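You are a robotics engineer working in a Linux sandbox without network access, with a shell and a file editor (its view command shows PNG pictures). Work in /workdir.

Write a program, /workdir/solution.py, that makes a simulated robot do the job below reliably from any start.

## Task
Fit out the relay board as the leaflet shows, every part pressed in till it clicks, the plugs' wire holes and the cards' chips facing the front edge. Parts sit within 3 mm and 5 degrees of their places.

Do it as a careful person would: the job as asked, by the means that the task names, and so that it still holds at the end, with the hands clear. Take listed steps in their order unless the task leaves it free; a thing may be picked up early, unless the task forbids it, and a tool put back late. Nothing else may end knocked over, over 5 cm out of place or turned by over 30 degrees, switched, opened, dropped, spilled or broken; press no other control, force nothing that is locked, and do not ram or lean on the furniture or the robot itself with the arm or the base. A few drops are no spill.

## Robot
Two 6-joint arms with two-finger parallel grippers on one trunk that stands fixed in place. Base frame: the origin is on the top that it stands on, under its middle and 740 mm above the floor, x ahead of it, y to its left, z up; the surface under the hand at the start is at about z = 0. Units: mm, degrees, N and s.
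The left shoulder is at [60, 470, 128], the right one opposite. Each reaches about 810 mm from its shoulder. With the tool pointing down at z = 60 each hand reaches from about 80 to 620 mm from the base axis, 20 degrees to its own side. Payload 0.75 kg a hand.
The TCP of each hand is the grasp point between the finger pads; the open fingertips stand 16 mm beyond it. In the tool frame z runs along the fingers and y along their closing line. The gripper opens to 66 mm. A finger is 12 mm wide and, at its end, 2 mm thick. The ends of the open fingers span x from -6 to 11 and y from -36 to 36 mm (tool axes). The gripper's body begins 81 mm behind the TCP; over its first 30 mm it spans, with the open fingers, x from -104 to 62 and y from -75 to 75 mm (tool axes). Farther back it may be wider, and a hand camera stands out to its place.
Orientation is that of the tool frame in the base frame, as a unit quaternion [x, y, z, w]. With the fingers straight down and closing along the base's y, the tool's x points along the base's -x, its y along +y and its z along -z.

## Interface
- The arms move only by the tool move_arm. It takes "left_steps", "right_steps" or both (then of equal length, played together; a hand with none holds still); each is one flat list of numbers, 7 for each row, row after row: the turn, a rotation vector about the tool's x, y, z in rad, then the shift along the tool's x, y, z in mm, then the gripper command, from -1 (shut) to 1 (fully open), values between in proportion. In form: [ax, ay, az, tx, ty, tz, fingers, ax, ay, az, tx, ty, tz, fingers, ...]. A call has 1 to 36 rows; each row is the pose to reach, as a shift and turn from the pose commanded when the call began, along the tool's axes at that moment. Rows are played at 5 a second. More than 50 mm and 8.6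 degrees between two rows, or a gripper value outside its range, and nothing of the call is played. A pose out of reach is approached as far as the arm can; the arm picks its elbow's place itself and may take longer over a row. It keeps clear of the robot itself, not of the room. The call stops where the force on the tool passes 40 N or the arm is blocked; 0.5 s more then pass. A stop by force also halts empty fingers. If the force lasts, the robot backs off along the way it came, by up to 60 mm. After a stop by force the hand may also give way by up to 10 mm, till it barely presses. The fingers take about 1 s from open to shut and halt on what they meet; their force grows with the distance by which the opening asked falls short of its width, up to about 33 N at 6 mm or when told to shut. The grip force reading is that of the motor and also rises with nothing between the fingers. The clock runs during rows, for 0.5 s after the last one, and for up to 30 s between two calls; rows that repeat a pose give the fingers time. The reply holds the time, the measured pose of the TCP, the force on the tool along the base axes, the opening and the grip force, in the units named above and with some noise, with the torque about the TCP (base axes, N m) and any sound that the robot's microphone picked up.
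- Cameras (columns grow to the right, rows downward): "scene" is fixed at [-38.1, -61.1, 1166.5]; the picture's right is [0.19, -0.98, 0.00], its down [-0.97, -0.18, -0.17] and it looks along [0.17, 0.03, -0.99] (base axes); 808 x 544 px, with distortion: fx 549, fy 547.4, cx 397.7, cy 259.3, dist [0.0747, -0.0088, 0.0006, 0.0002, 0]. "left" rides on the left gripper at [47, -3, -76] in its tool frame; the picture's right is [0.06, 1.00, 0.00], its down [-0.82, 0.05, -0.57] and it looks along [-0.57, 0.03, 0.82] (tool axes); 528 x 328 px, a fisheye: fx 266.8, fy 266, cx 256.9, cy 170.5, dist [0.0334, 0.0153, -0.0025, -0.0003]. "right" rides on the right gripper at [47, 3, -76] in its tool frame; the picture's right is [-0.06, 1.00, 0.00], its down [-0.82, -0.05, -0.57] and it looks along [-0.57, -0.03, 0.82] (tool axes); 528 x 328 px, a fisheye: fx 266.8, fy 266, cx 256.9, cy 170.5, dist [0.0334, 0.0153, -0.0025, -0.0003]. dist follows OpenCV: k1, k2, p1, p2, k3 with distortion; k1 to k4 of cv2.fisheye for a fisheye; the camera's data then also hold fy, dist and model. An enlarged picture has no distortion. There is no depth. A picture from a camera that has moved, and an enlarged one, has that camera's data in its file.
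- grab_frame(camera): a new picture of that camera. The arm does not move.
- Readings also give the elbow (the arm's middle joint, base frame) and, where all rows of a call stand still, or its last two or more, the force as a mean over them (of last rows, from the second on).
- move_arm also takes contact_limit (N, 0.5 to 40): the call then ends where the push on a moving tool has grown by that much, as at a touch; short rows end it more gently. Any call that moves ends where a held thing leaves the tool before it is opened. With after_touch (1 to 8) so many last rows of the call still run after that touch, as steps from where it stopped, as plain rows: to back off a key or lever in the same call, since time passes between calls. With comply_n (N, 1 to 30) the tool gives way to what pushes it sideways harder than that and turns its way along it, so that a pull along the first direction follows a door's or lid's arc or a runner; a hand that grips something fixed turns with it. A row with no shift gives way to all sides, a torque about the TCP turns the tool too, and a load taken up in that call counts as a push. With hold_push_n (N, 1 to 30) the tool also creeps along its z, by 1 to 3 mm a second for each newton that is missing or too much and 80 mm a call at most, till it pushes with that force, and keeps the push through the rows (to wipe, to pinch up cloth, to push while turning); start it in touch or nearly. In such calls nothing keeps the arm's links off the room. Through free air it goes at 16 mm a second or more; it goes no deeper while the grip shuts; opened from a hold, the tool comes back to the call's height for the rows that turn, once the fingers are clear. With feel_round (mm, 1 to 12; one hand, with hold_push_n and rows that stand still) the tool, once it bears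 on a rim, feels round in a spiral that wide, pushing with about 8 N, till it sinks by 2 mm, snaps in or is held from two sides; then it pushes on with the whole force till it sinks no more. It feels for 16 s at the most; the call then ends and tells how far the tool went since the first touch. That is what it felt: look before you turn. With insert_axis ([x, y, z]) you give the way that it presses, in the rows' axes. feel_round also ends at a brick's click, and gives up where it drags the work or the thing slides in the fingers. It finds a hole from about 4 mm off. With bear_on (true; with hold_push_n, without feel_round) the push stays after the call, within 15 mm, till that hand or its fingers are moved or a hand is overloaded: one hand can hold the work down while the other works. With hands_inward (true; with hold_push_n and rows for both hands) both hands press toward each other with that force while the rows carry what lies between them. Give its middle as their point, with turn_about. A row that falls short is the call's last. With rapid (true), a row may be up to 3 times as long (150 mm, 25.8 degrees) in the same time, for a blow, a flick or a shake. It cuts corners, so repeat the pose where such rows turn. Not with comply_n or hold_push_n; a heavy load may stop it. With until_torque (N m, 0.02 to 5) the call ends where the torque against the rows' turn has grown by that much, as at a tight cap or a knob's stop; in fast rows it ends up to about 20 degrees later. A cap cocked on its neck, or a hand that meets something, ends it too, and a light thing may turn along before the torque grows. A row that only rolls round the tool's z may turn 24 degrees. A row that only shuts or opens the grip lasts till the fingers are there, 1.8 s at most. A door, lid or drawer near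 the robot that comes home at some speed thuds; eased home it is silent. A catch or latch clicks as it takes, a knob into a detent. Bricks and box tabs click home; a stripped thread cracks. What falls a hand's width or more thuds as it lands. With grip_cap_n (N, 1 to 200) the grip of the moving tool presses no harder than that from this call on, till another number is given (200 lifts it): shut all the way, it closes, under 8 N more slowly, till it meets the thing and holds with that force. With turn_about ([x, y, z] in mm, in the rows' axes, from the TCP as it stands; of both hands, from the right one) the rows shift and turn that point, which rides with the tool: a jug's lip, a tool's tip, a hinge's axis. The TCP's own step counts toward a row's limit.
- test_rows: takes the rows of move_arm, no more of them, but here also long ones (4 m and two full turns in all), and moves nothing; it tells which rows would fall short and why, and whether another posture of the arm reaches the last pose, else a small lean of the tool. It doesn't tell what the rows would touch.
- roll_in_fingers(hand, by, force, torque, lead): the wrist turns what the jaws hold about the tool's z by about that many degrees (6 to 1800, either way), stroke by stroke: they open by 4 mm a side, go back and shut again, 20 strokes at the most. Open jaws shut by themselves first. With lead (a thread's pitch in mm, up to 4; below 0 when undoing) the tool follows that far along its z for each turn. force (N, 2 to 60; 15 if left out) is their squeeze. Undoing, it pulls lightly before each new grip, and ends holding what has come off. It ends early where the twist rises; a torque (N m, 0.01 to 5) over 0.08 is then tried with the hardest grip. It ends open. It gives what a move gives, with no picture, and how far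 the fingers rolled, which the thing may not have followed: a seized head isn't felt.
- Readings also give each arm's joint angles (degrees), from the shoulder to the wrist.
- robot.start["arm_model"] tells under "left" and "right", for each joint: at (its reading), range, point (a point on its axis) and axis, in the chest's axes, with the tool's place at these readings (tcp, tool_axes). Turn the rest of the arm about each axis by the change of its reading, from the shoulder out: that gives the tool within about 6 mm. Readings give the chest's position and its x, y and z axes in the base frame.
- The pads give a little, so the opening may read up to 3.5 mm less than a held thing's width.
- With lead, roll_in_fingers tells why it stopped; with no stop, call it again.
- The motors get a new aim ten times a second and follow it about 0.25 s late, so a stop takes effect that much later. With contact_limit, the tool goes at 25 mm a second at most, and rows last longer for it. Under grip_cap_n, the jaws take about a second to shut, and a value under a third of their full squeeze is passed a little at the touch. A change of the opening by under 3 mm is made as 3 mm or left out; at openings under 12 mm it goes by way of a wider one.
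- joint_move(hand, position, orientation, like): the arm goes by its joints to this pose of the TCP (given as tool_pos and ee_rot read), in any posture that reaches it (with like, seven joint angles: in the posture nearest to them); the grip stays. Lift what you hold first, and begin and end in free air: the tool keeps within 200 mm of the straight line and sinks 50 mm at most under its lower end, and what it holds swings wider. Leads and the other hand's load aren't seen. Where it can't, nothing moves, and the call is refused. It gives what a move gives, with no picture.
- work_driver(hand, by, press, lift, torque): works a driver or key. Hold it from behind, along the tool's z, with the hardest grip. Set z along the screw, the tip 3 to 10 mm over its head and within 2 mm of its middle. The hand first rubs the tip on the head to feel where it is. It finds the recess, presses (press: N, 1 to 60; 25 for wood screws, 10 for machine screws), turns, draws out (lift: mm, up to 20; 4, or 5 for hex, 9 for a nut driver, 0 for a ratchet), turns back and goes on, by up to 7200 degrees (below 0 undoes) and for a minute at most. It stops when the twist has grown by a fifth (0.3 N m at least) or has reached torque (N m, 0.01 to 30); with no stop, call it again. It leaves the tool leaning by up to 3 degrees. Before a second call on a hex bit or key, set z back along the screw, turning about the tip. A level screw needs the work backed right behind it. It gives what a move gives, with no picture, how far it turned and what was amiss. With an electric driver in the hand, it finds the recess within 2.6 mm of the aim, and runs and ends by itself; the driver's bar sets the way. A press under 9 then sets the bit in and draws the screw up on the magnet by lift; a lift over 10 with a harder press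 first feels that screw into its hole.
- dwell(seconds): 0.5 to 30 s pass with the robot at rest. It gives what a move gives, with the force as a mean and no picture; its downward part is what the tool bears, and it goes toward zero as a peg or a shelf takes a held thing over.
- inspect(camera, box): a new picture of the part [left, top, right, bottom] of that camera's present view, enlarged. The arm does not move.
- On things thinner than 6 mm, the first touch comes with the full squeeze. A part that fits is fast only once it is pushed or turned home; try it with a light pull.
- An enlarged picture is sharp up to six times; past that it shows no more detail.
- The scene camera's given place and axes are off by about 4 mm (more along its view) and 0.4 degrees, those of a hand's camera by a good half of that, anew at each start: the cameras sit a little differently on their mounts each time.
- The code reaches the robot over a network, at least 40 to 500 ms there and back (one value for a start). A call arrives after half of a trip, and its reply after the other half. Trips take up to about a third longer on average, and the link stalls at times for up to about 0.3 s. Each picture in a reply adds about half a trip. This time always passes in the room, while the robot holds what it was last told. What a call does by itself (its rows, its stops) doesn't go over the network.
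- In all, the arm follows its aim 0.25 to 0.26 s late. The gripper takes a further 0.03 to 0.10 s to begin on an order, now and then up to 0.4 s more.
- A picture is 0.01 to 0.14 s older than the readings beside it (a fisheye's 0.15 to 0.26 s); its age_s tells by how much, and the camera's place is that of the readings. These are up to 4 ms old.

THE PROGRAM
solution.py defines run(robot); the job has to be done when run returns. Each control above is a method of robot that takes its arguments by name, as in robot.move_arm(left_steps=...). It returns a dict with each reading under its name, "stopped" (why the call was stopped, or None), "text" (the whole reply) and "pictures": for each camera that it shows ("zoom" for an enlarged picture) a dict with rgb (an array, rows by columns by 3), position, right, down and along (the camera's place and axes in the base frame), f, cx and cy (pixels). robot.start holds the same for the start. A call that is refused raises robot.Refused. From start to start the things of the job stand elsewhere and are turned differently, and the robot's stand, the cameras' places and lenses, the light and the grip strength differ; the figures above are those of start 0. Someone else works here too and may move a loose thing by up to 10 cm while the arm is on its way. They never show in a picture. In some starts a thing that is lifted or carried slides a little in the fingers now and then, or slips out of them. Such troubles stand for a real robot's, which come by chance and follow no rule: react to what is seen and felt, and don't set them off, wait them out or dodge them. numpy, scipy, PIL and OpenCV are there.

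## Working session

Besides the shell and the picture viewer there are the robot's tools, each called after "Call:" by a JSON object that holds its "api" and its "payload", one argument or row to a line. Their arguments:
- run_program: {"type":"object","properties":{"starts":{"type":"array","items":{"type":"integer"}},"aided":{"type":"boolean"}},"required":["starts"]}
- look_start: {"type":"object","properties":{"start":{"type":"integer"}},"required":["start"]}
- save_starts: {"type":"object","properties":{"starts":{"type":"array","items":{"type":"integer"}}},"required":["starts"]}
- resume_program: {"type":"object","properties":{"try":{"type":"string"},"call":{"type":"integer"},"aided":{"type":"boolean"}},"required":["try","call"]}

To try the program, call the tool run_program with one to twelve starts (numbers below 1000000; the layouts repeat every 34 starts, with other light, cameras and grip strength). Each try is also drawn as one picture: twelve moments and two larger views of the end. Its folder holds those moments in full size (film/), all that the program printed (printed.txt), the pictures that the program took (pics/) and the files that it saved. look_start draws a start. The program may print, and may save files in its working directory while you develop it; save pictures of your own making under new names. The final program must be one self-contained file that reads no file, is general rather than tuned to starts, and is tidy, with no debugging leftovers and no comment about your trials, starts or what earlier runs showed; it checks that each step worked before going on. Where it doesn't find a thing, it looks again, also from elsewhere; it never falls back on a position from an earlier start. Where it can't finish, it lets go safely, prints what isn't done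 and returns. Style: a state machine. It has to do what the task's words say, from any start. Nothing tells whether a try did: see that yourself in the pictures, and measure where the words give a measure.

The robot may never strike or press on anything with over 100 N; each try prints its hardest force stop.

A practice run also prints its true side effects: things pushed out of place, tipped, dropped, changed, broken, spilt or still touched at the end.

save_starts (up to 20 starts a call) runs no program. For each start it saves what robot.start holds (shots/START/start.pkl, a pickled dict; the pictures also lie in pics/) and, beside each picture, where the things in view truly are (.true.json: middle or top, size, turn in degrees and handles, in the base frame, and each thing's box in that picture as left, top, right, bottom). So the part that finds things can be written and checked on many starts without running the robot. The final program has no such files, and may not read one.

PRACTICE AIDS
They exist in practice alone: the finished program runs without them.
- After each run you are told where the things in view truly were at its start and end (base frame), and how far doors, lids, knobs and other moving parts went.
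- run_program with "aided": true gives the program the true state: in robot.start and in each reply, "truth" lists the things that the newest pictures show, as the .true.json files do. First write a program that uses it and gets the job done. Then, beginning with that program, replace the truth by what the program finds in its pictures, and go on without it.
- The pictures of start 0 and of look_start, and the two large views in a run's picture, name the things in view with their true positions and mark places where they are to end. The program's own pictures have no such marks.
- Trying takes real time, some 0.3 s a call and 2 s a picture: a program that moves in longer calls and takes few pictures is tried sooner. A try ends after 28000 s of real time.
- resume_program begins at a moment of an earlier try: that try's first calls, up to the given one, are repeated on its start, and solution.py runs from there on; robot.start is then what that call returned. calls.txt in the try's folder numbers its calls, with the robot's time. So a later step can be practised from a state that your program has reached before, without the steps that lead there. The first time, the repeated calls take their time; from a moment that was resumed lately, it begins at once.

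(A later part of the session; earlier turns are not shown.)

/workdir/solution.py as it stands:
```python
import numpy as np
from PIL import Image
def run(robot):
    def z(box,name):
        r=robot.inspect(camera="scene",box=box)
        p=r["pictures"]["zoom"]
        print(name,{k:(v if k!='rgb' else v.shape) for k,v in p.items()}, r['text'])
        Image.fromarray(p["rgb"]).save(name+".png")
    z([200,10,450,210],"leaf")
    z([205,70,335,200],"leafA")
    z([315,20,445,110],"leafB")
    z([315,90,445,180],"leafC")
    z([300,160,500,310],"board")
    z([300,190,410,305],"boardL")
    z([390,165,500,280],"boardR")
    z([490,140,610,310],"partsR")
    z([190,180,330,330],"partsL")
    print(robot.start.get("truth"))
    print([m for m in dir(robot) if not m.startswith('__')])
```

View /workdir/runs/004_start1/film.png

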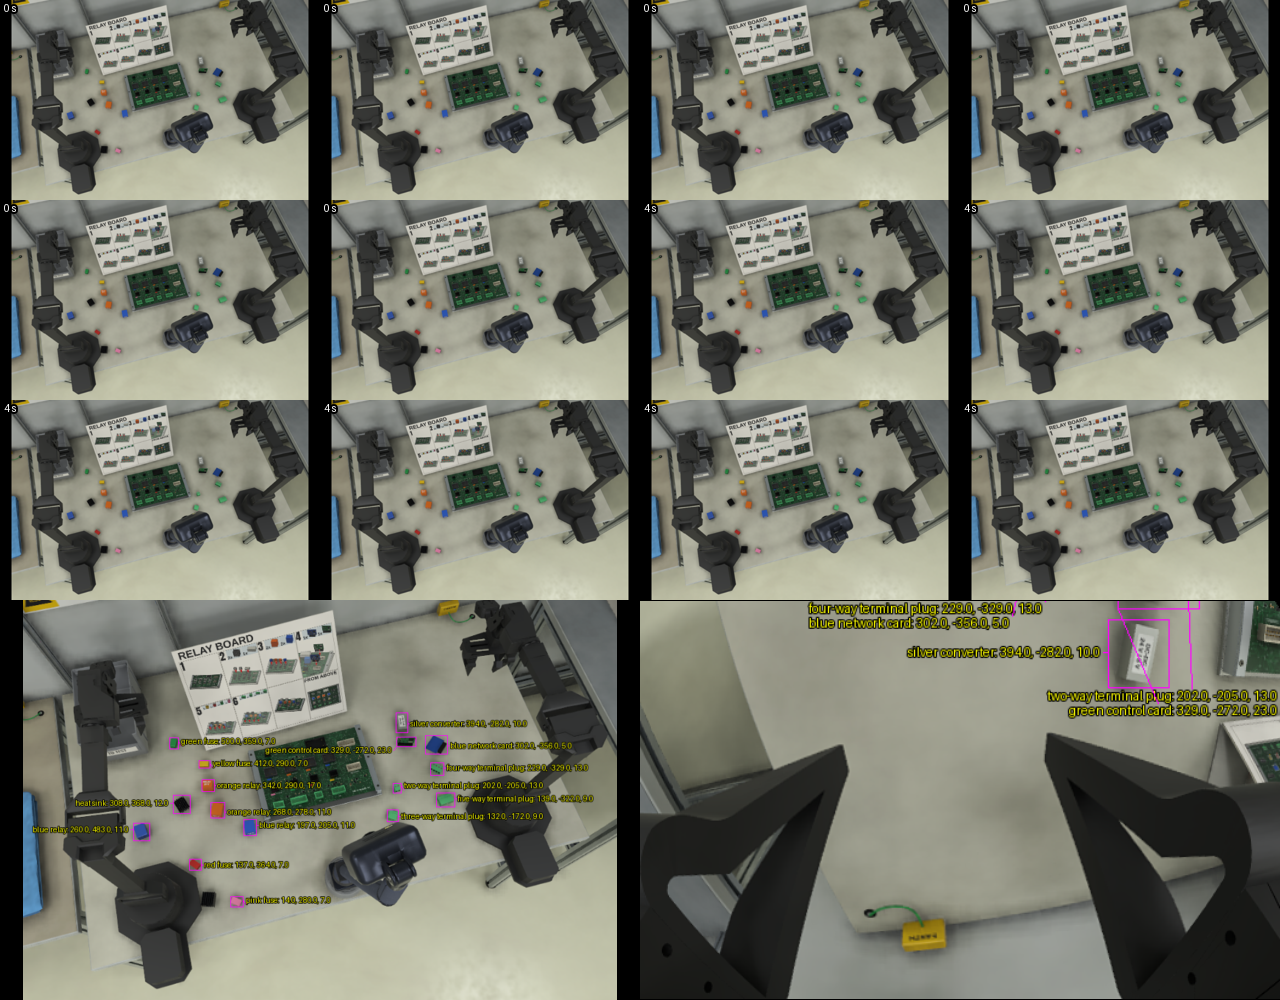

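View /workdir/runs/004_start1/leaf.png

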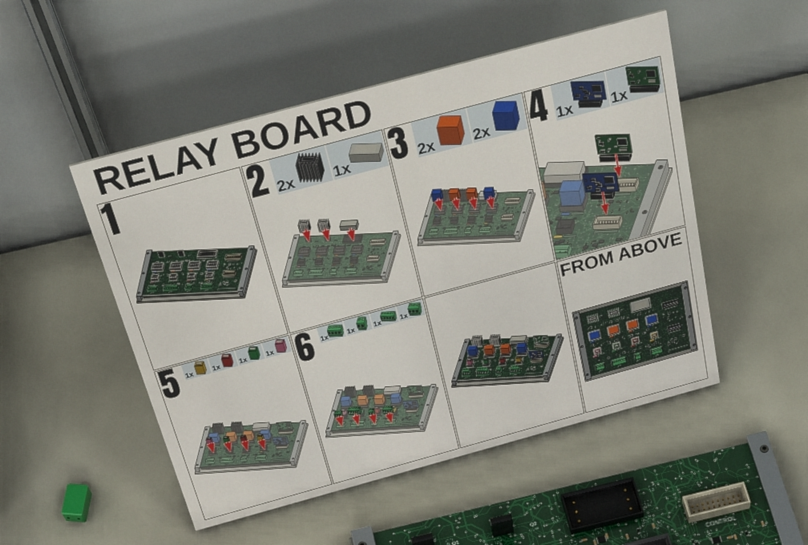

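View /workdir/runs/004_start1/leafB.png

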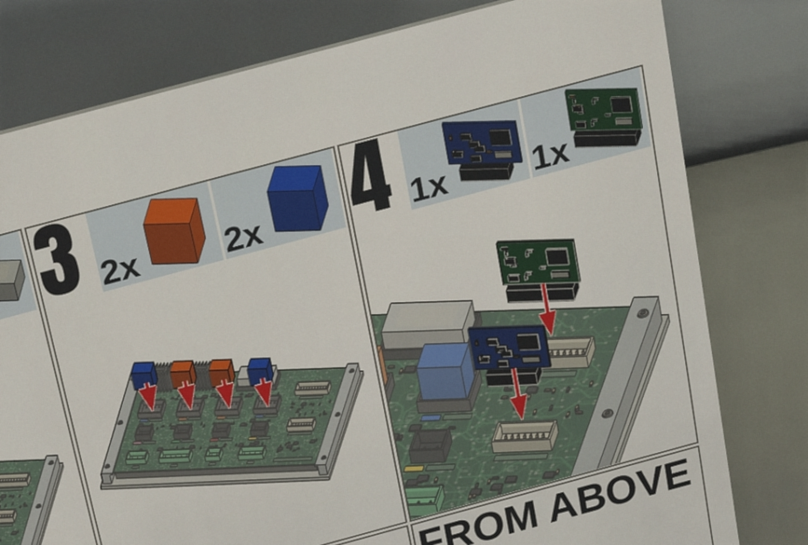

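View /workdir/runs/004_start1/leafC.png

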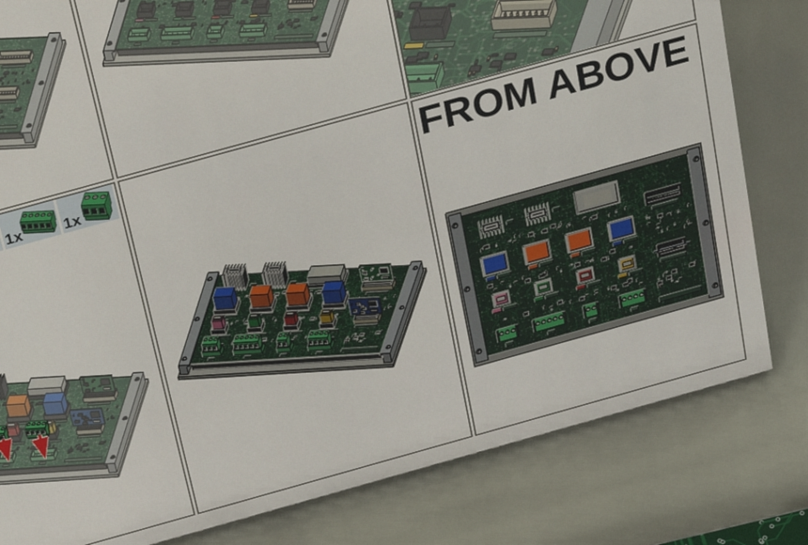

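View /workdir/runs/004_start1/board.png

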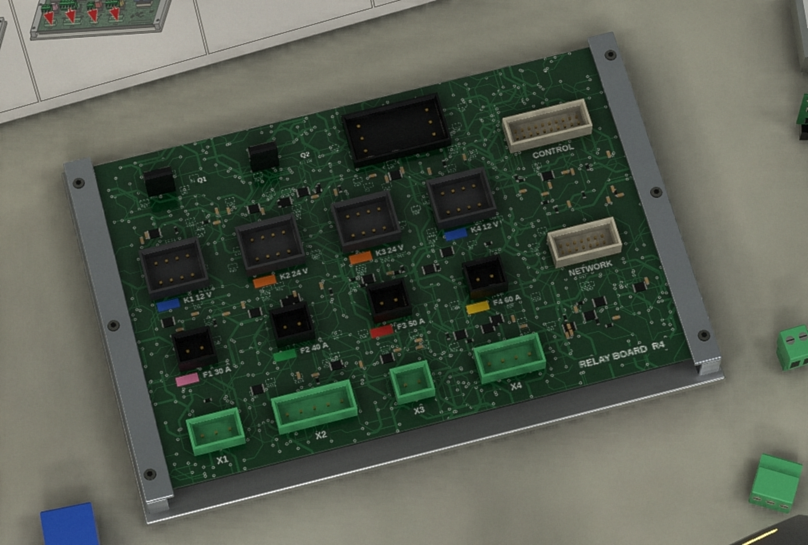

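View /workdir/runs/004_start1/partsR.png

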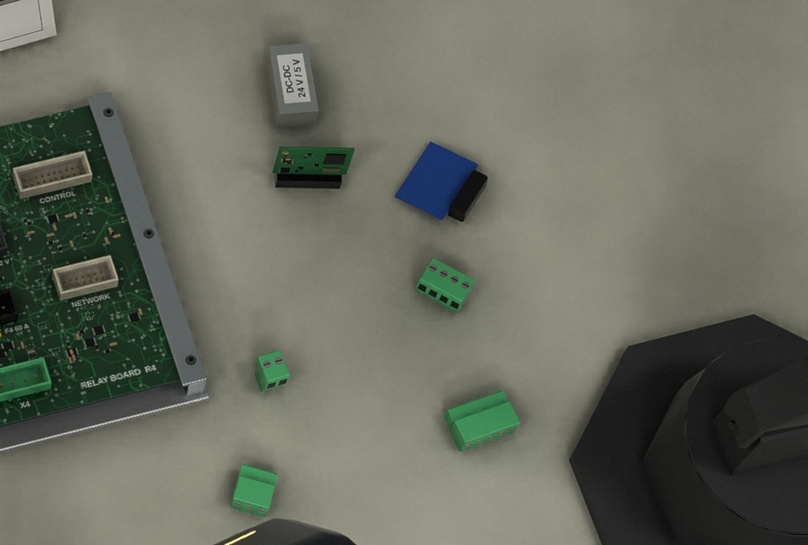

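View /workdir/runs/004_start1/partsL.png

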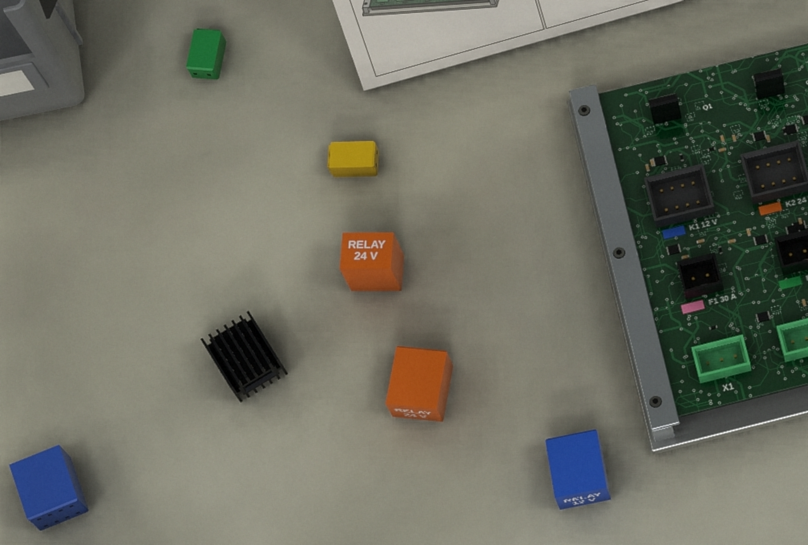

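```bash
cd /workdir; mkdir -p dev tmp; cat > dev/mont.py <<'EOF'
import pickle, numpy as np, cv2, json
from PIL import Image
ims=[]
for s in range(34):
    st=pickle.load(open(f'shots/{s}/start.pkl','rb'))
    im=st['pictures']['scene']['rgb'].copy()
    cv2.putText(im,str(s),(5,30),0,1,(255,255,0),2)
    p=st['pictures']['scene']
    print(s,im.shape,p['position'],round(p['f']),st['left_tool_pos'],st['right_tool_pos'],st['chest position'],st['arm_model']['left']['point'][0],st['pictures']['left']['rgb'].shape)
    ims.append(cv2.resize(im,(808,544)))
for k in range(0,34,6):
    g=ims[k:k+6]
    while len(g)<6:g.append(g[0]*0)
    Image.fromarray(np.vstack([np.hstack(g[i:i+2]) for i in (0,2,4)])).save(f'tmp/m{k//6}.png')
EOF
python3 dev/mont.py
python3 - <<'EOF'
import json,collections
c=collections.defaultdict(list)
for s in range(34):
    t=json.load(open(f'/workdir/shots/{s}/pics/000_scene.true.json'))['things']
    print(s,len(t),[x['name'] for x in t if not any(k in x['name'] for k in ['relay','fuse','plug','card','conv','heat'])])
    for x in t: c[x['name']].append(x)
import numpy as np
for n,l in c.items():
    P=np.array([x['centre'] for x in l])
    print(n,len(l),set(tuple(x['size']) for x in l),collections.Counter((x['tilt'],tuple(x['foot_top_z'])) for x in l),P.min(0),P.max(0))
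EOF
```

```text
0 (544, 808, 3) [ -38.1  -61.1 1166.5] 549 [256.2, 331.1, 329.1] [396.0, -470.9, 203.5] [0.1, 0.0, 127.9] [60.0, 470.0, -48.0] (328, 528, 3)
1 (544, 808, 3) [-293.   140.  1407.2] 750 [414.2, 424.3, 260.2] [395.4, -470.8, 203.2] [-0.1, -0.0, 127.9] [60.0, 470.0, -48.0] (328, 528, 3)
2 (544, 808, 3) [   8.    46.5 1177.1] 566 [383.5, 248.2, 227.9] [334.8, -109.3, 226.8] [-0.1, 0.1, 127.9] [60.0, 470.0, -48.0] (328, 528, 3)
3 (544, 808, 3) [-189.4 -347.6 1457.5] 704 [342.6, 82.7, 226.6] [321.0, -147.0, 270.1] [-0.1, -0.1, 128.1] [60.0, 470.0, -48.0] (328, 528, 3)
4 (544, 808, 3) [-219.1  -86.7 1423.4] 750 [272.6, 225.2, 314.4] [345.9, -68.3, 225.9] [0.1, 0.0, 127.8] [60.0, 470.0, -48.0] (328, 528, 3)
5 (544, 808, 3) [  43.7 -116.  1127.2] 670 [330.2, 123.0, 227.3] [315.6, -156.6, 258.3] [0.1, -0.1, 128.0] [60.0, 470.0, -48.0] (328, 528, 3)
6 (544, 808, 3) [-464.4 -893.9 1029.3] 750 [310.5, 280.7, 314.4] [351.2, -35.8, 226.0] [-0.1, 0.2, 128.0] [60.0, 470.0, -48.0] (328, 528, 3)
7 (544, 808, 3) [-383.9  574.6  349.1] 727 [287.7, 18.7, 226.3] [285.1, -209.0, 319.8] [0.1, 0.1, 128.1] [60.0, 470.0, -48.0] (328, 528, 3)
8 (544, 808, 3) [-274.2  -12.9 1406.8] 750 [304.7, 287.7, 344.5] [395.1, -469.8, 203.1] [-0.1, -0.1, 128.1] [60.0, 470.0, -48.0] (328, 528, 3)
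9 (544, 808, 3) [  20.1 -186.3 1090.8] 621 [272.5, 95.3, 276.1] [327.1, -131.6, 227.4] [0.0, -0.1, 128.0] [60.0, 470.0, -48.0] (328, 528, 3)
10 (544, 808, 3) [ -81.5  221.6 1440. ] 658 [322.3, 324.2, 281.4] [289.0, -1.3, 226.7] [0.1, 0.0, 127.9] [60.0, 470.0, -48.0] (328, 528, 3)
11 (544, 808, 3) [-363.8  526.7  726.6] 660 [302.6, 183.6, 290.5] [347.9, -59.6, 226.4] [-0.0, 0.0, 128.1] [60.0, 470.0, -48.0] (328, 528, 3)
12 (544, 808, 3) [ -52.4   42.  1148. ] 604 [330.4, 462.9, 340.6] [395.5, -469.7, 203.6] [-0.0, 0.2, 128.0] [60.0, 470.0, -48.0] (328, 528, 3)
13 (544, 808, 3) [-243.9 -692.2  761.6] 720 [295.7, 414.8, 272.7] [395.2, -469.5, 203.6] [0.0, 0.1, 128.0] [60.0, 470.0, -48.0] (328, 528, 3)
14 (544, 808, 3) [-218.7 -202.6 1386.3] 750 [293.8, 197.6, 312.3] [350.5, -41.9, 226.5] [0.0, -0.1, 128.1] [60.0, 470.0, -48.0] (328, 528, 3)
15 (544, 808, 3) [-212.3 -295.2 1462.9] 696 [338.1, 100.2, 251.5] [307.9, -172.5, 271.2] [-0.0, -0.1, 128.0] [60.0, 470.0, -48.0] (328, 528, 3)
16 (544, 808, 3) [-168.4 -521.4  934.7] 525 [303.0, 181.1, 289.1] [350.1, -47.0, 228.9] [-0.1, 0.0, 128.1] [60.0, 470.0, -48.0] (328, 528, 3)
17 (544, 808, 3) [-152.6   91.4 1504.6] 750 [366.7, 419.8, 305.6] [289.0, 1.9, 226.1] [0.3, 0.1, 128.1] [60.0, 470.0, -48.0] (328, 528, 3)
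18 (544, 808, 3) [-6.0000e-01 -4.0000e-01  1.2017e+03] 590 [292.7, 390.7, 307.9] [395.9, -470.0, 203.6] [0.1, -0.1, 128.0] [60.0, 470.0, -48.0] (328, 528, 3)
19 (544, 808, 3) [ -28.6   54.6 1218.1] 608 [354.9, 396.6, 295.2] [395.5, -469.9, 203.3] [-0.1, -0.0, 127.9] [60.0, 470.0, -48.0] (328, 528, 3)
20 (544, 808, 3) [  49.   -54.6 1155.5] 583 [310.1, 280.4, 270.7] [288.5, -14.1, 225.9] [-0.0, -0.2, 128.1] [60.0, 470.0, -48.0] (328, 528, 3)
21 (544, 808, 3) [-149.6 -247.1 1490.4] 750 [350.4, 33.5, 225.5] [304.7, -178.4, 283.4] [0.2, 0.1, 128.0] [60.0, 470.0, -48.0] (328, 528, 3)
22 (544, 808, 3) [   2.9 -340.7 1113.4] 576 [317.5, 153.2, 227.8] [271.6, -97.5, 284.1] [0.2, -0.1, 128.1] [60.0, 470.0, -48.0] (328, 528, 3)
23 (544, 808, 3) [-143.3  112.2 1409.1] 750 [303.6, 181.0, 281.7] [287.8, -21.0, 226.5] [0.1, 0.1, 128.2] [60.0, 470.0, -48.0] (328, 528, 3)
24 (544, 808, 3) [-150.   -46.6 1460.4] 750 [288.9, 12.9, 229.3] [284.8, -209.9, 294.7] [0.0, -0.1, 128.1] [60.0, 470.0, -48.0] (328, 528, 3)
25 (544, 808, 3) [-192.7 -503.8  963.3] 491 [319.4, 404.1, 269.6] [395.8, -469.6, 203.5] [0.1, -0.0, 128.0] [60.0, 470.0, -48.0] (328, 528, 3)
26 (544, 808, 3) [-149.2   -8.5 1067.6] 615 [323.6, 141.4, 266.6] [339.1, -98.1, 227.2] [0.1, 0.0, 128.1] [60.0, 470.0, -48.0] (328, 528, 3)
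27 (544, 808, 3) [-176.5   -5.  1446.8] 750 [337.2, 102.0, 227.4] [357.3, -214.8, 228.0] [0.1, 0.0, 127.8] [60.0, 470.0, -48.0] (328, 528, 3)
28 (544, 808, 3) [  13.4   37.4 1094.4] 626 [353.2, 279.7, 281.7] [344.8, -75.7, 226.4] [-0.1, 0.2, 128.1] [60.0, 470.0, -48.0] (328, 528, 3)
29 (544, 808, 3) [-410.7 -717.  1117.4] 750 [338.5, 97.2, 227.0] [365.6, -200.2, 228.0] [-0.1, 0.1, 128.1] [60.0, 470.0, -48.0] (328, 528, 3)
30 (544, 808, 3) [-168.7  172.4 1463.2] 733 [366.7, 332.3, 228.5] [288.3, -15.7, 226.0] [-0.1, -0.1, 128.0] [60.0, 470.0, -48.0] (328, 528, 3)
31 (544, 808, 3) [-110.5  140.  1047.3] 518 [365.4, 202.1, 227.8] [336.0, -109.6, 227.3] [-0.1, 0.0, 128.2] [60.0, 470.0, -48.0] (328, 528, 3)
32 (544, 808, 3) [ -52.  -101.4 1116.4] 563 [369.6, 334.3, 228.5] [350.9, -38.2, 226.7] [0.1, -0.1, 128.1] [60.0, 470.0, -48.0] (328, 528, 3)
33 (544, 808, 3) [ -74.9   43.4 1202.5] 664 [292.1, 411.5, 317.6] [395.3, -470.8, 203.2] [-0.1, -0.1, 128.2] [60.0, 470.0, -48.0] (328, 528, 3)
0 16 []
1 16 []
2 16 []
3 16 []
4 16 []
5 16 []
6 16 []
7 16 []
8 16 []
9 16 []
10 16 []
11 16 []
12 16 []
13 16 []
14 16 []
15 16 []
16 16 []
17 16 []
18 16 []
19 16 []
20 16 []
21 16 []
22 16 []
23 16 []
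24 16 []
25 16 []
26 16 []
27 16 []
28 16 []
29 16 []
30 16 []
31 16 []
32 16 []
33 16 []
blue relay 68 {(28.0, 21.0, 34.0)} Counter({(90, (0.0, 21.0)): 36, (0, (0.0, 34.0)): 32}) [102.  89.  11.] [415. 605.  17.]
orange relay 68 {(28.0, 21.0, 34.0)} Counter({(0, (0.0, 34.0)): 43, (90, (0.0, 21.0)): 25}) [141. 125.  11.] [416. 487.  17.]
pink fuse 34 {(16.0, 13.0, 27.0)} Counter({(90, (0.0, 13.0)): 34}) [14. -2.  7.] [506. 559.   7.]
green fuse 34 {(16.0, 13.0, 27.0)} Counter({(90, (0.0, 13.0)): 34}) [  34. -154.    7.] [500. 475.   7.]
red fuse 34 {(16.0, 13.0, 27.0)} Counter({(90, (0.0, 13.0)): 34}) [ 33. -34.   7.] [516. 540.   7.]
yellow fuse 34 {(16.0, 13.0, 27.0)} Counter({(90, (0.0, 13.0)): 34}) [ 80. -93.   7.] [515. 497.   7.]
three-way terminal plug 34 {(23.0, 18.0, 25.0)} Counter({(0, (0.0, 25.0)): 25, (90, (0.0, 18.0)): 9}) [  66. -393.    9.] [328. -13.  13.]
five-way terminal plug 34 {(38.0, 18.0, 25.0)} Counter({(90, (0.0, 18.0)): 28, (0, (0.0, 25.0)): 6}) [  53. -603.    9.] [ 365. -275.   13.]
two-way terminal plug 34 {(15.0, 18.0, 25.0)} Counter({(0, (0.0, 25.0)): 22, (90, (0.0, 15.0)): 12}) [  50. -366.    8.] [317.  25.  13.]
four-way terminal plug 34 {(30.0, 18.0, 25.0)} Counter({(0, (0.0, 25.0)): 24, (90, (0.0, 18.0)): 10}) [  47. -465.    9.] [ 347. -144.   13.]
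green control card 34 {(48.0, 12.0, 46.0)} Counter({(0, (0.0, 46.0)): 23, (97, (-4.0, 13.0)): 11}) [ 130. -398.    5.] [410. -98.  23.]
blue network card 34 {(48.0, 12.0, 46.0)} Counter({(0, (0.0, 46.0)): 26, (97, (-4.0, 13.0)): 8}) [ 101. -436.    5.] [ 409. -110.   23.]
silver converter 34 {(51.0, 25.0, 19.0)} Counter({(0, (0.0, 19.0)): 34}) [   1. -505.   10.] [459. 156.  10.]
heat sink 34 {(30.0, 24.0, 34.0)} Counter({(90, (0.0, 24.0)): 34}) [  16. -115.   12.] [463. 588.  12.]
```

View /workdir/tmp/m0.png

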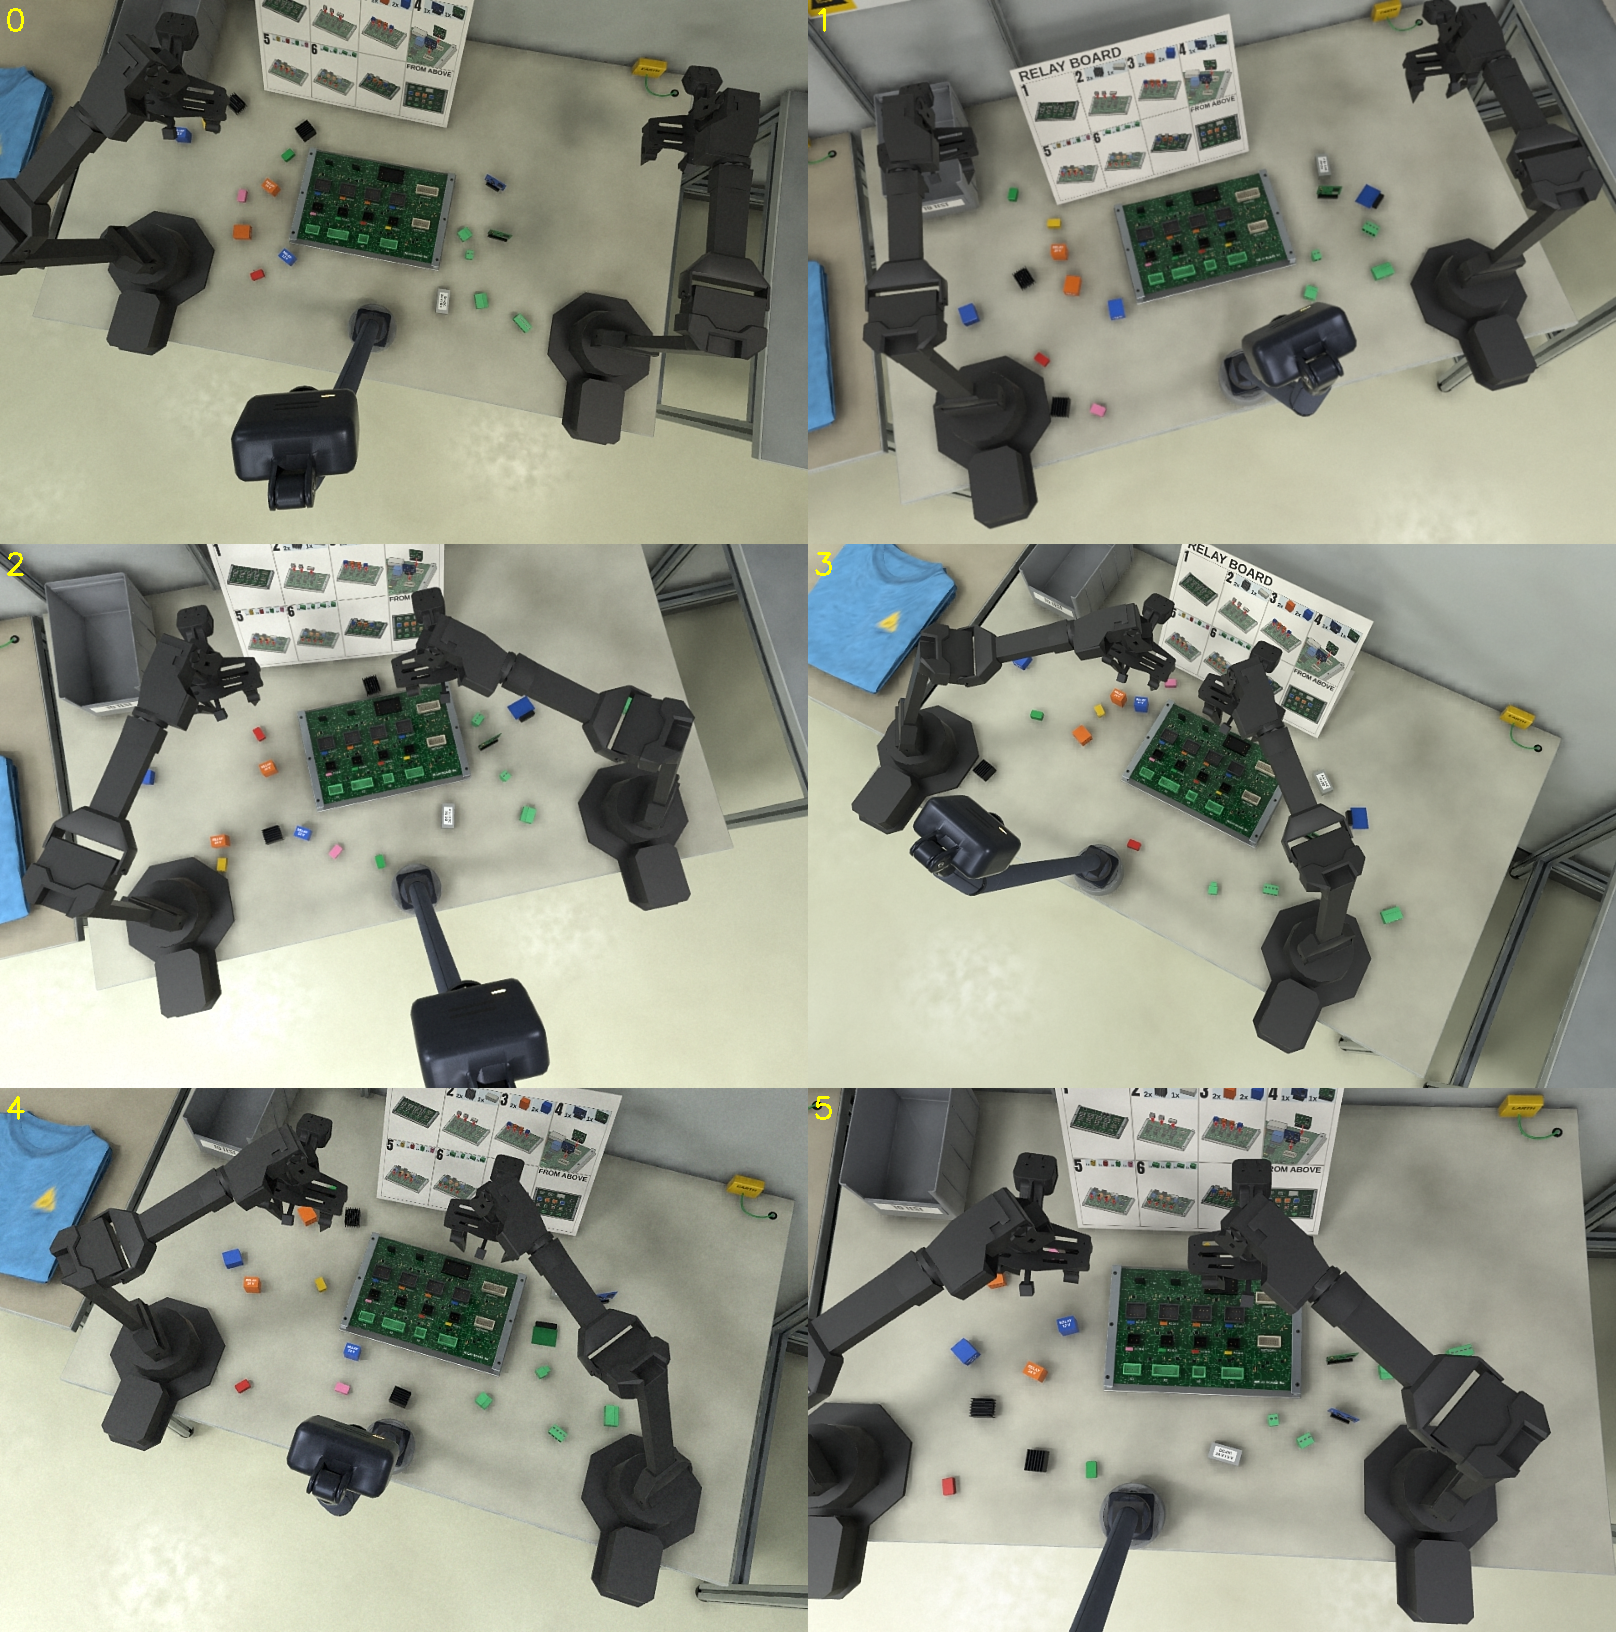

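View /workdir/tmp/m1.png

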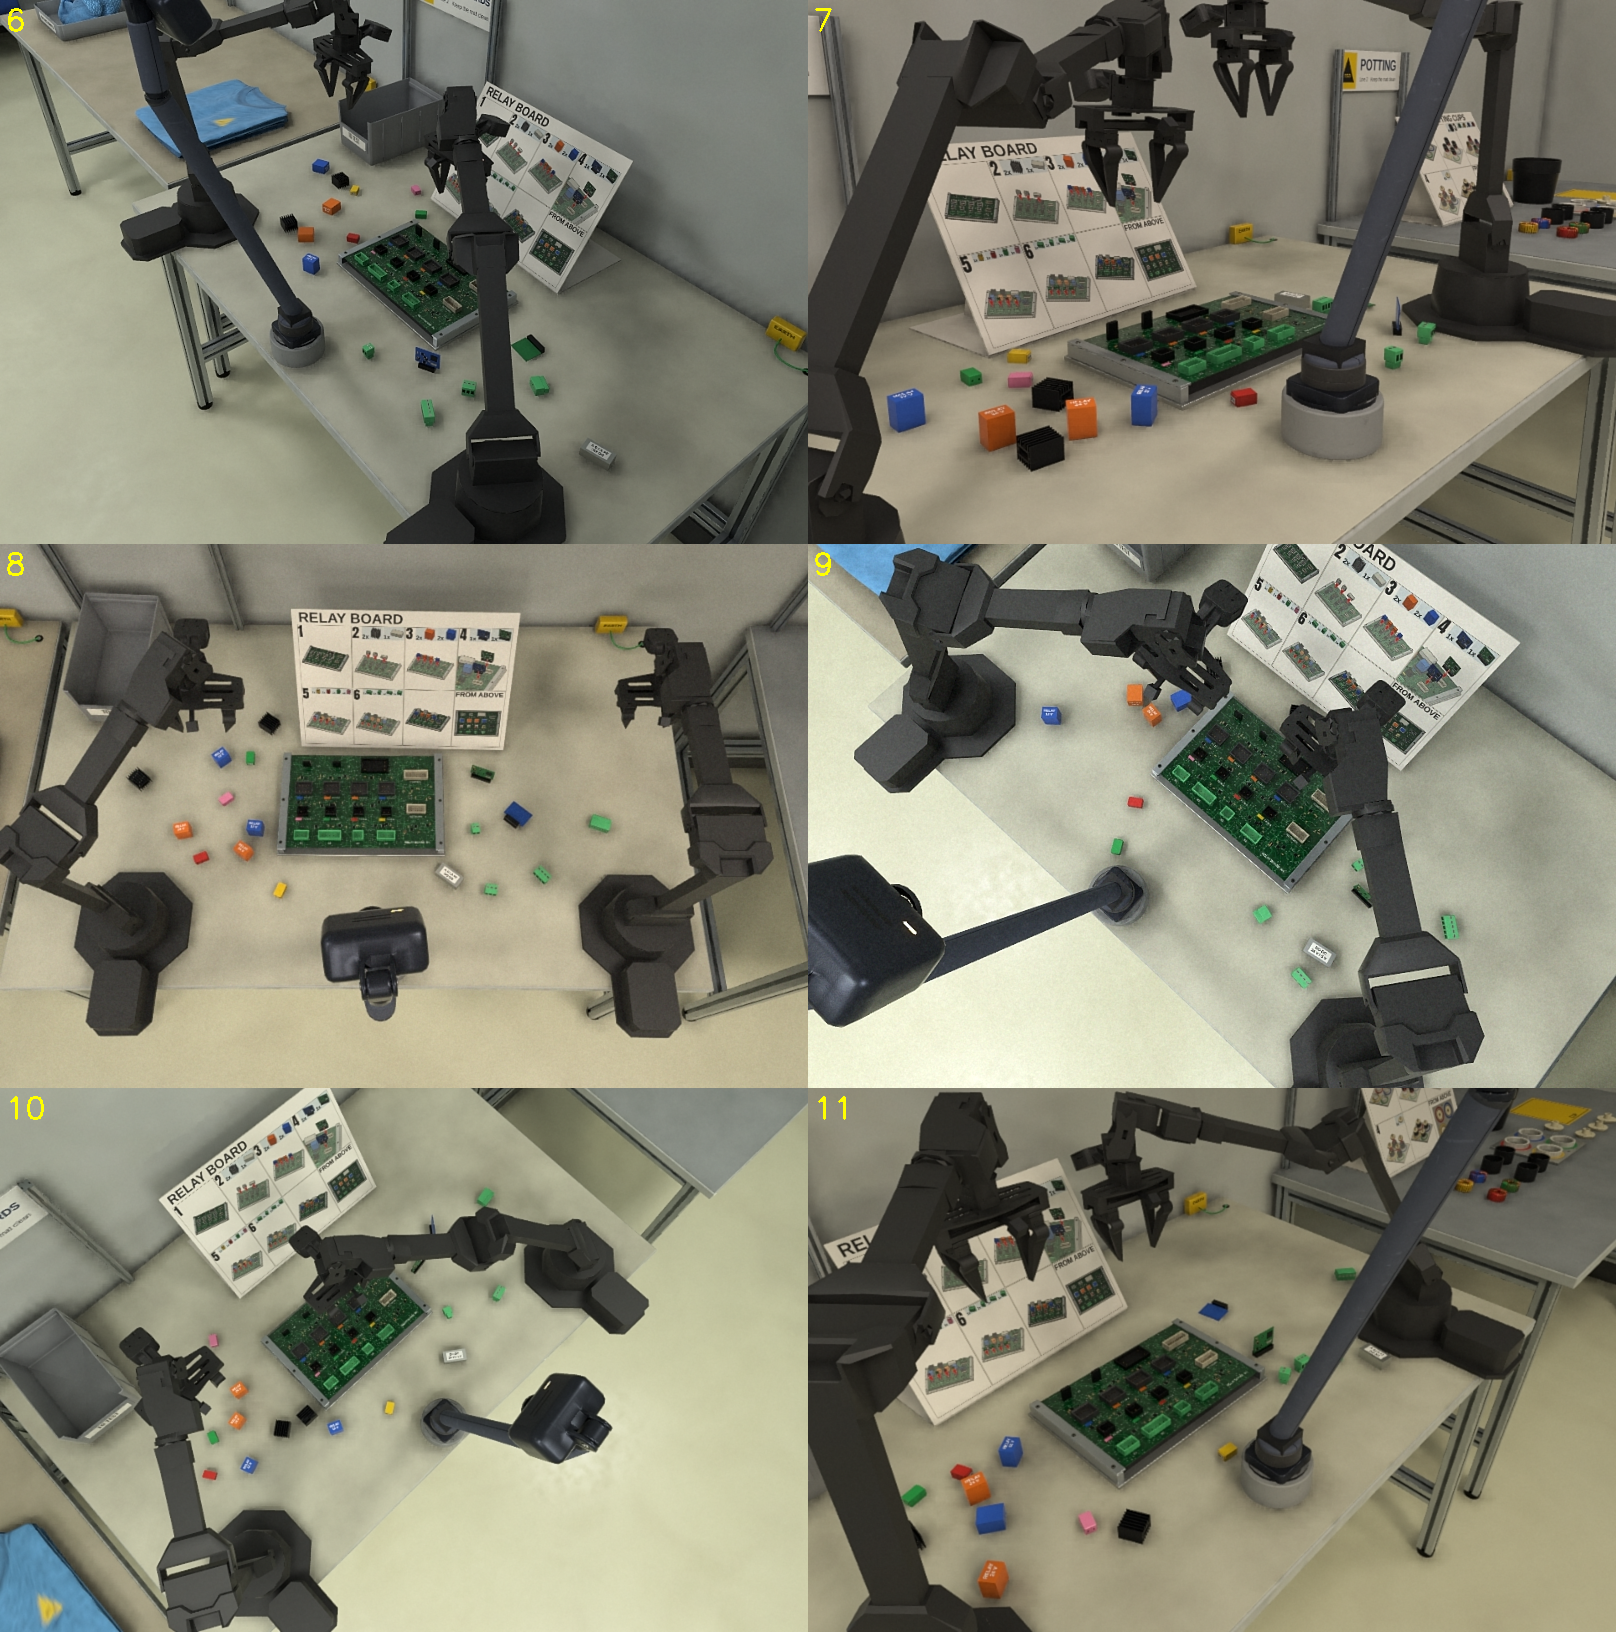

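```bash
cd /workdir; cat > dev/base0.py <<'EOF'
import numpy as np, time, pickle, os
from scipy.spatial.transform import Rotation as Rot
DOWN=np.diag([-1.,1,-1])
def Rz(d): return Rot.from_euler('z',d,degrees=True).as_matrix()
def Ry(d): return Rot.from_euler('y',d,degrees=True).as_matrix()
def Rx(d): return Rot.from_euler('x',d,degrees=True).as_matrix()
class A:
    def __init__(s,robot,h):
        s.r=robot;s.h=h;s.last=robot.start
        s.p,s.R=s.read();s.g=1.
    def read(s): return np.array(s.last[s.h+'_tool_pos']),Rot.from_quat(s.last[s.h+'_ee_rot']).as_matrix()
    def go(s,p,R=None,g=None,step=40,hold=2,**kw):
        R=s.R if R is None else R; p=np.array(p,float)
        if g is not None:s.g=g
        rv=Rot.from_matrix(s.R.T@R).as_rotvec(); d=s.R.T@(p-s.p)
        n=int(max(1,np.ceil(np.linalg.norm(d)/step),np.ceil(np.degrees(np.linalg.norm(rv))/8)))
        rows=[[*(rv*min(1,(i+1)/n)),*(d*min(1,(i+1)/n)),s.g] for i in range(n+hold)]
        t=time.time();c=s.last['clock']
        s.last=s.r.move_arm(**{s.h+'_steps':[float(x) for r in rows for x in r]},**kw)
        s.p,s.R=p,R
        q,Q=s.read()
        print('go',s.h,p.round(1),'err',(q-p).round(1),np.degrees(Rot.from_matrix(Q@R.T).as_rotvec()).round(2),'F',s.last[s.h+'_contact_force'],'stop',s.last['stopped'],'rows',len(rows),'real %.1f'%(time.time()-t),'clock',s.last['clock'],list(s.last.get('pictures',{})))
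        return s.last
EOF
cat dev/base0.py > solution.py; cat >> solution.py <<'EOF'
def run(robot):
    print(os.getcwd(),os.cpu_count())
    L=A(robot,'left');R=A(robot,'right')
    log=[]
    def zoom(c,box):
        t=time.time()
        r=robot.inspect(camera=c,box=box); print('zoom real %.1f'%(time.time()-t),r['text'],list(r),r['pictures']['zoom']['rgb'].shape); log.append(r)
    r=R.go([330,-60,220],DOWN);print(r['text']);log.append(r)
    zoom('right',[0,0,528,328])
    r=R.go([330,-60,150],DOWN);log.append(r)
    zoom('right',[132,0,396,164])
    t=time.time();r=robot.grab_frame(camera='right');print('grab',time.time()-t,list(r),r['text']);log.append(r)
    t=time.time();r=robot.dwell(seconds=5);print('dwell',time.time()-t,r['text'])
    t=time.time();r=robot.test_rows(right_steps=[0,0,0,0,0,30,1]);print('test',time.time()-t,r)
    t=time.time();r=robot.joint_move(hand='right',position=[330,-160,150],orientation=[0,1,0,0]);print('jm',time.time()-t,r['text']);R.last=r;R.p=np.array([330,-160,150.])
    for d in [[0,0,0],[1,0,0],[1,0,0],[1,0,0],[1,0,0],[-1,0,0],[-1,0,0],[-1,0,0],[-1,0,0],[0,2,0],[0,2,0],[0,-2,0],[0,-2,0]]:
        log.append(R.go(R.p+d))
    pickle.dump(log,open('log.pkl','wb'))
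EOF
```

```text
(no output)
```

Call:
{"api": "run_program", "payload": {
  "starts": [1]
}}

```text
start 1: the program ran to its end; ended at 28 s after 21 calls; force stops 0; side effects: none; picture: runs/005_start1/film.png
truly, at the start (base frame, mm): blue relay middle [197.0, 205.0, 11.0], turned -93.0 degrees; orange relay middle [342.0, 290.0, 17.0], turned -105.0 degrees; orange relay middle [268.0, 278.0, 11.0], turned -111.0 degrees; blue relay middle [260.0, 483.0, 11.0], turned 99.0 degrees; pink fuse middle [14.0, 280.0, 7.0], turned -36.0 degrees; green fuse middle [500.0, 359.0, 7.0], turned 70.0 degrees; red fuse middle [137.0, 364.0, 7.0], turned 131.0 degrees; yellow fuse middle [412.0, 290.0, 7.0], turned 166.0 degrees; three-way terminal plug middle [132.0, -172.0, 9.0], turned -122.0 degrees; five-way terminal plug middle [139.0, -322.0, 9.0], turned -85.0 degrees; two-way terminal plug middle [202.0, -205.0, 13.0], turned -88.0 degrees; four-way terminal plug middle [229.0, -329.0, 13.0], turned -136.0 degrees; green control card middle [329.0, -272.0, 23.0], turned -106.0 degrees; blue network card middle [302.0, -356.0, 5.0], turned 132.0 degrees; silver converter middle [394.0, -282.0, 10.0], turned -10.0 degrees; heat sink middle [308.0, 368.0, 12.0], turned 109.0 degrees
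truly, at the end (base frame, mm): blue relay middle [197.0, 205.0, 11.0], turned -93.0 degrees; orange relay middle [342.0, 290.0, 17.0], turned -105.0 degrees; orange relay middle [268.0, 278.0, 11.0], turned -111.0 degrees; blue relay middle [260.0, 483.0, 11.0], turned 99.0 degrees; pink fuse middle [14.0, 280.0, 7.0], turned -36.0 degrees; green fuse middle [500.0, 359.0, 7.0], turned 70.0 degrees; red fuse middle [137.0, 364.0, 7.0], turned 131.0 degrees; yellow fuse middle [412.0, 290.0, 7.0], turned 166.0 degrees; three-way terminal plug middle [132.0, -172.0, 9.0], turned -122.0 degrees; five-way terminal plug middle [139.0, -322.0, 9.0], turned -85.0 degrees; two-way terminal plug middle [202.0, -205.0, 13.0], turned -88.0 degrees; four-way terminal plug middle [229.0, -329.0, 13.0], turned -136.0 degrees; green control card middle [329.0, -272.0, 23.0], turned -106.0 degrees; blue network card middle [302.0, -356.0, 5.0], turned 132.0 degrees; silver converter middle [394.0, -282.0, 10.0], turned -10.0 degrees; heat sink middle [308.0, 368.0, 12.0], turned 109.0 degrees
None, 'text': 'every row is in reach', 'every row is in reach': '', 'pictures': {}}
jm 1.1631121635437012 clock: 12.2
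left_tool_pos: [414.2, 424.2, 260.4]
left_ee_rot: [0.0, 1.0, 0.002, -0.008]
left_contact_force: [0.2, -0.3, 0.6]
left_moment: [0.05, -0.01, 0.02]
left_width: 66.0
left_grip_force: 0.0
left_joint angles: [7.4, 0.5, 0.0, 83.3, -0.1, 97.2, 7.3]
left_elbow: [121.9, 462.0, 427.9]
right_tool_pos: [329.8, -159.2, 139.0]
right_ee_rot: [-0.001, 1.0, -0.011, -0.008]
right_contact_force: [7.1, 9.3, 1.0]
right_moment: [-0.18, 0.08, 0.02]
right_width: 66.0
right_grip_force: 0.1
right_joint angles: [49.1, 12.9, 0.0, 90.3, -0.1, 78.4, 49.0]
right_elbow: [141.8, -375.9, 407.0]
chest position: [-0.1, -0.0, 127.9]
chest axes: [[1.0, 0.0, 0.0], [0.0, 1.0, 0.0], [0.0, 0.0, 1.0]]
go right [ 330. -160.  150.] err [ -0.5   0.4 -11.4] [-1.26  1.03  0.11] F [6.6, 8.0, 0.4] stop None rows 3 real 0.9 clock 13.4 []
go right [ 331. -160.  150.] err [ -2.   0. -12.] [-1.37  1.03  0.23] F [7.4, 8.9, 0.9] stop None rows 3 real 0.8 clock 14.6 []
go right [ 332. -160.  150.] err [ -2.7  -0.4 -11.8] [-1.26  1.03  0.23] F [4.0, 5.4, -1.4] stop None rows 3 real 1.0 clock 15.8 []
go right [ 333. -160.  150.] err [ -2.7  -1.  -11.5] [-1.26  1.03  0.23] F [0.1, -0.8, -2.3] stop None rows 3 real 1.8 clock 17.1 []
go right [ 334. -160.  150.] err [ -2.9  -1.5 -11.3] [-1.26  1.03  0.23] F [-1.0, -0.2, -2.6] stop None rows 3 real 0.9 clock 18.3 []
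go right [ 333. -160.  150.] err [ -1.9  -1.5 -11.1] [-1.26  0.92  0.23] F [2.9, 4.3, -0.4] stop None rows 3 real 0.9 clock 19.5 []
go right [ 332. -160.  150.] err [ -0.9  -1.5 -11. ] [-1.15  0.92  0.23] F [3.4, 3.0, -1.8] stop None rows 3 real 0.9 clock 20.7 []
go right [ 331. -160.  150.] err [  0.1  -1.5 -10.9] [-1.15  0.92  0.11] F [5.1, 5.4, -0.4] stop None rows 3 real 0.9 clock 21.9 []
go right [ 330. -160.  150.] err [  0.2  -1.9 -11.3] [-1.26  1.03  0.11] F [7.5, 7.9, 1.6] stop None rows 3 real 1.8 clock 23.2 []
go right [ 330. -158.  150.] err [ -0.3  -3.4 -11.2] [-1.26  1.03  0.11] F [3.1, 3.2, 0.4] stop None rows 3 real 1.2 clock 24.4 []
go right [ 330. -156.  150.] err [ -1.1  -4.5 -11. ] [-1.26  1.03  0.11] F [-1.5, -1.9, -3.0] stop None rows 3 real 1.1 clock 25.6 []
go right [ 330. -158.  150.] err [ -1.1  -2.4 -10.8] [-1.15  0.92  0.11] F [0.2, 0.8, -2.9] stop None rows 3 real 0.9 clock 26.8 []
go right [ 330. -160.  150.] err [ -1.1  -0.4 -10.7] [-1.15  0.92  0.11] F [3.8, 5.9, -0.1] stop None rows 3 real 0.9 clock 28.0 []
```

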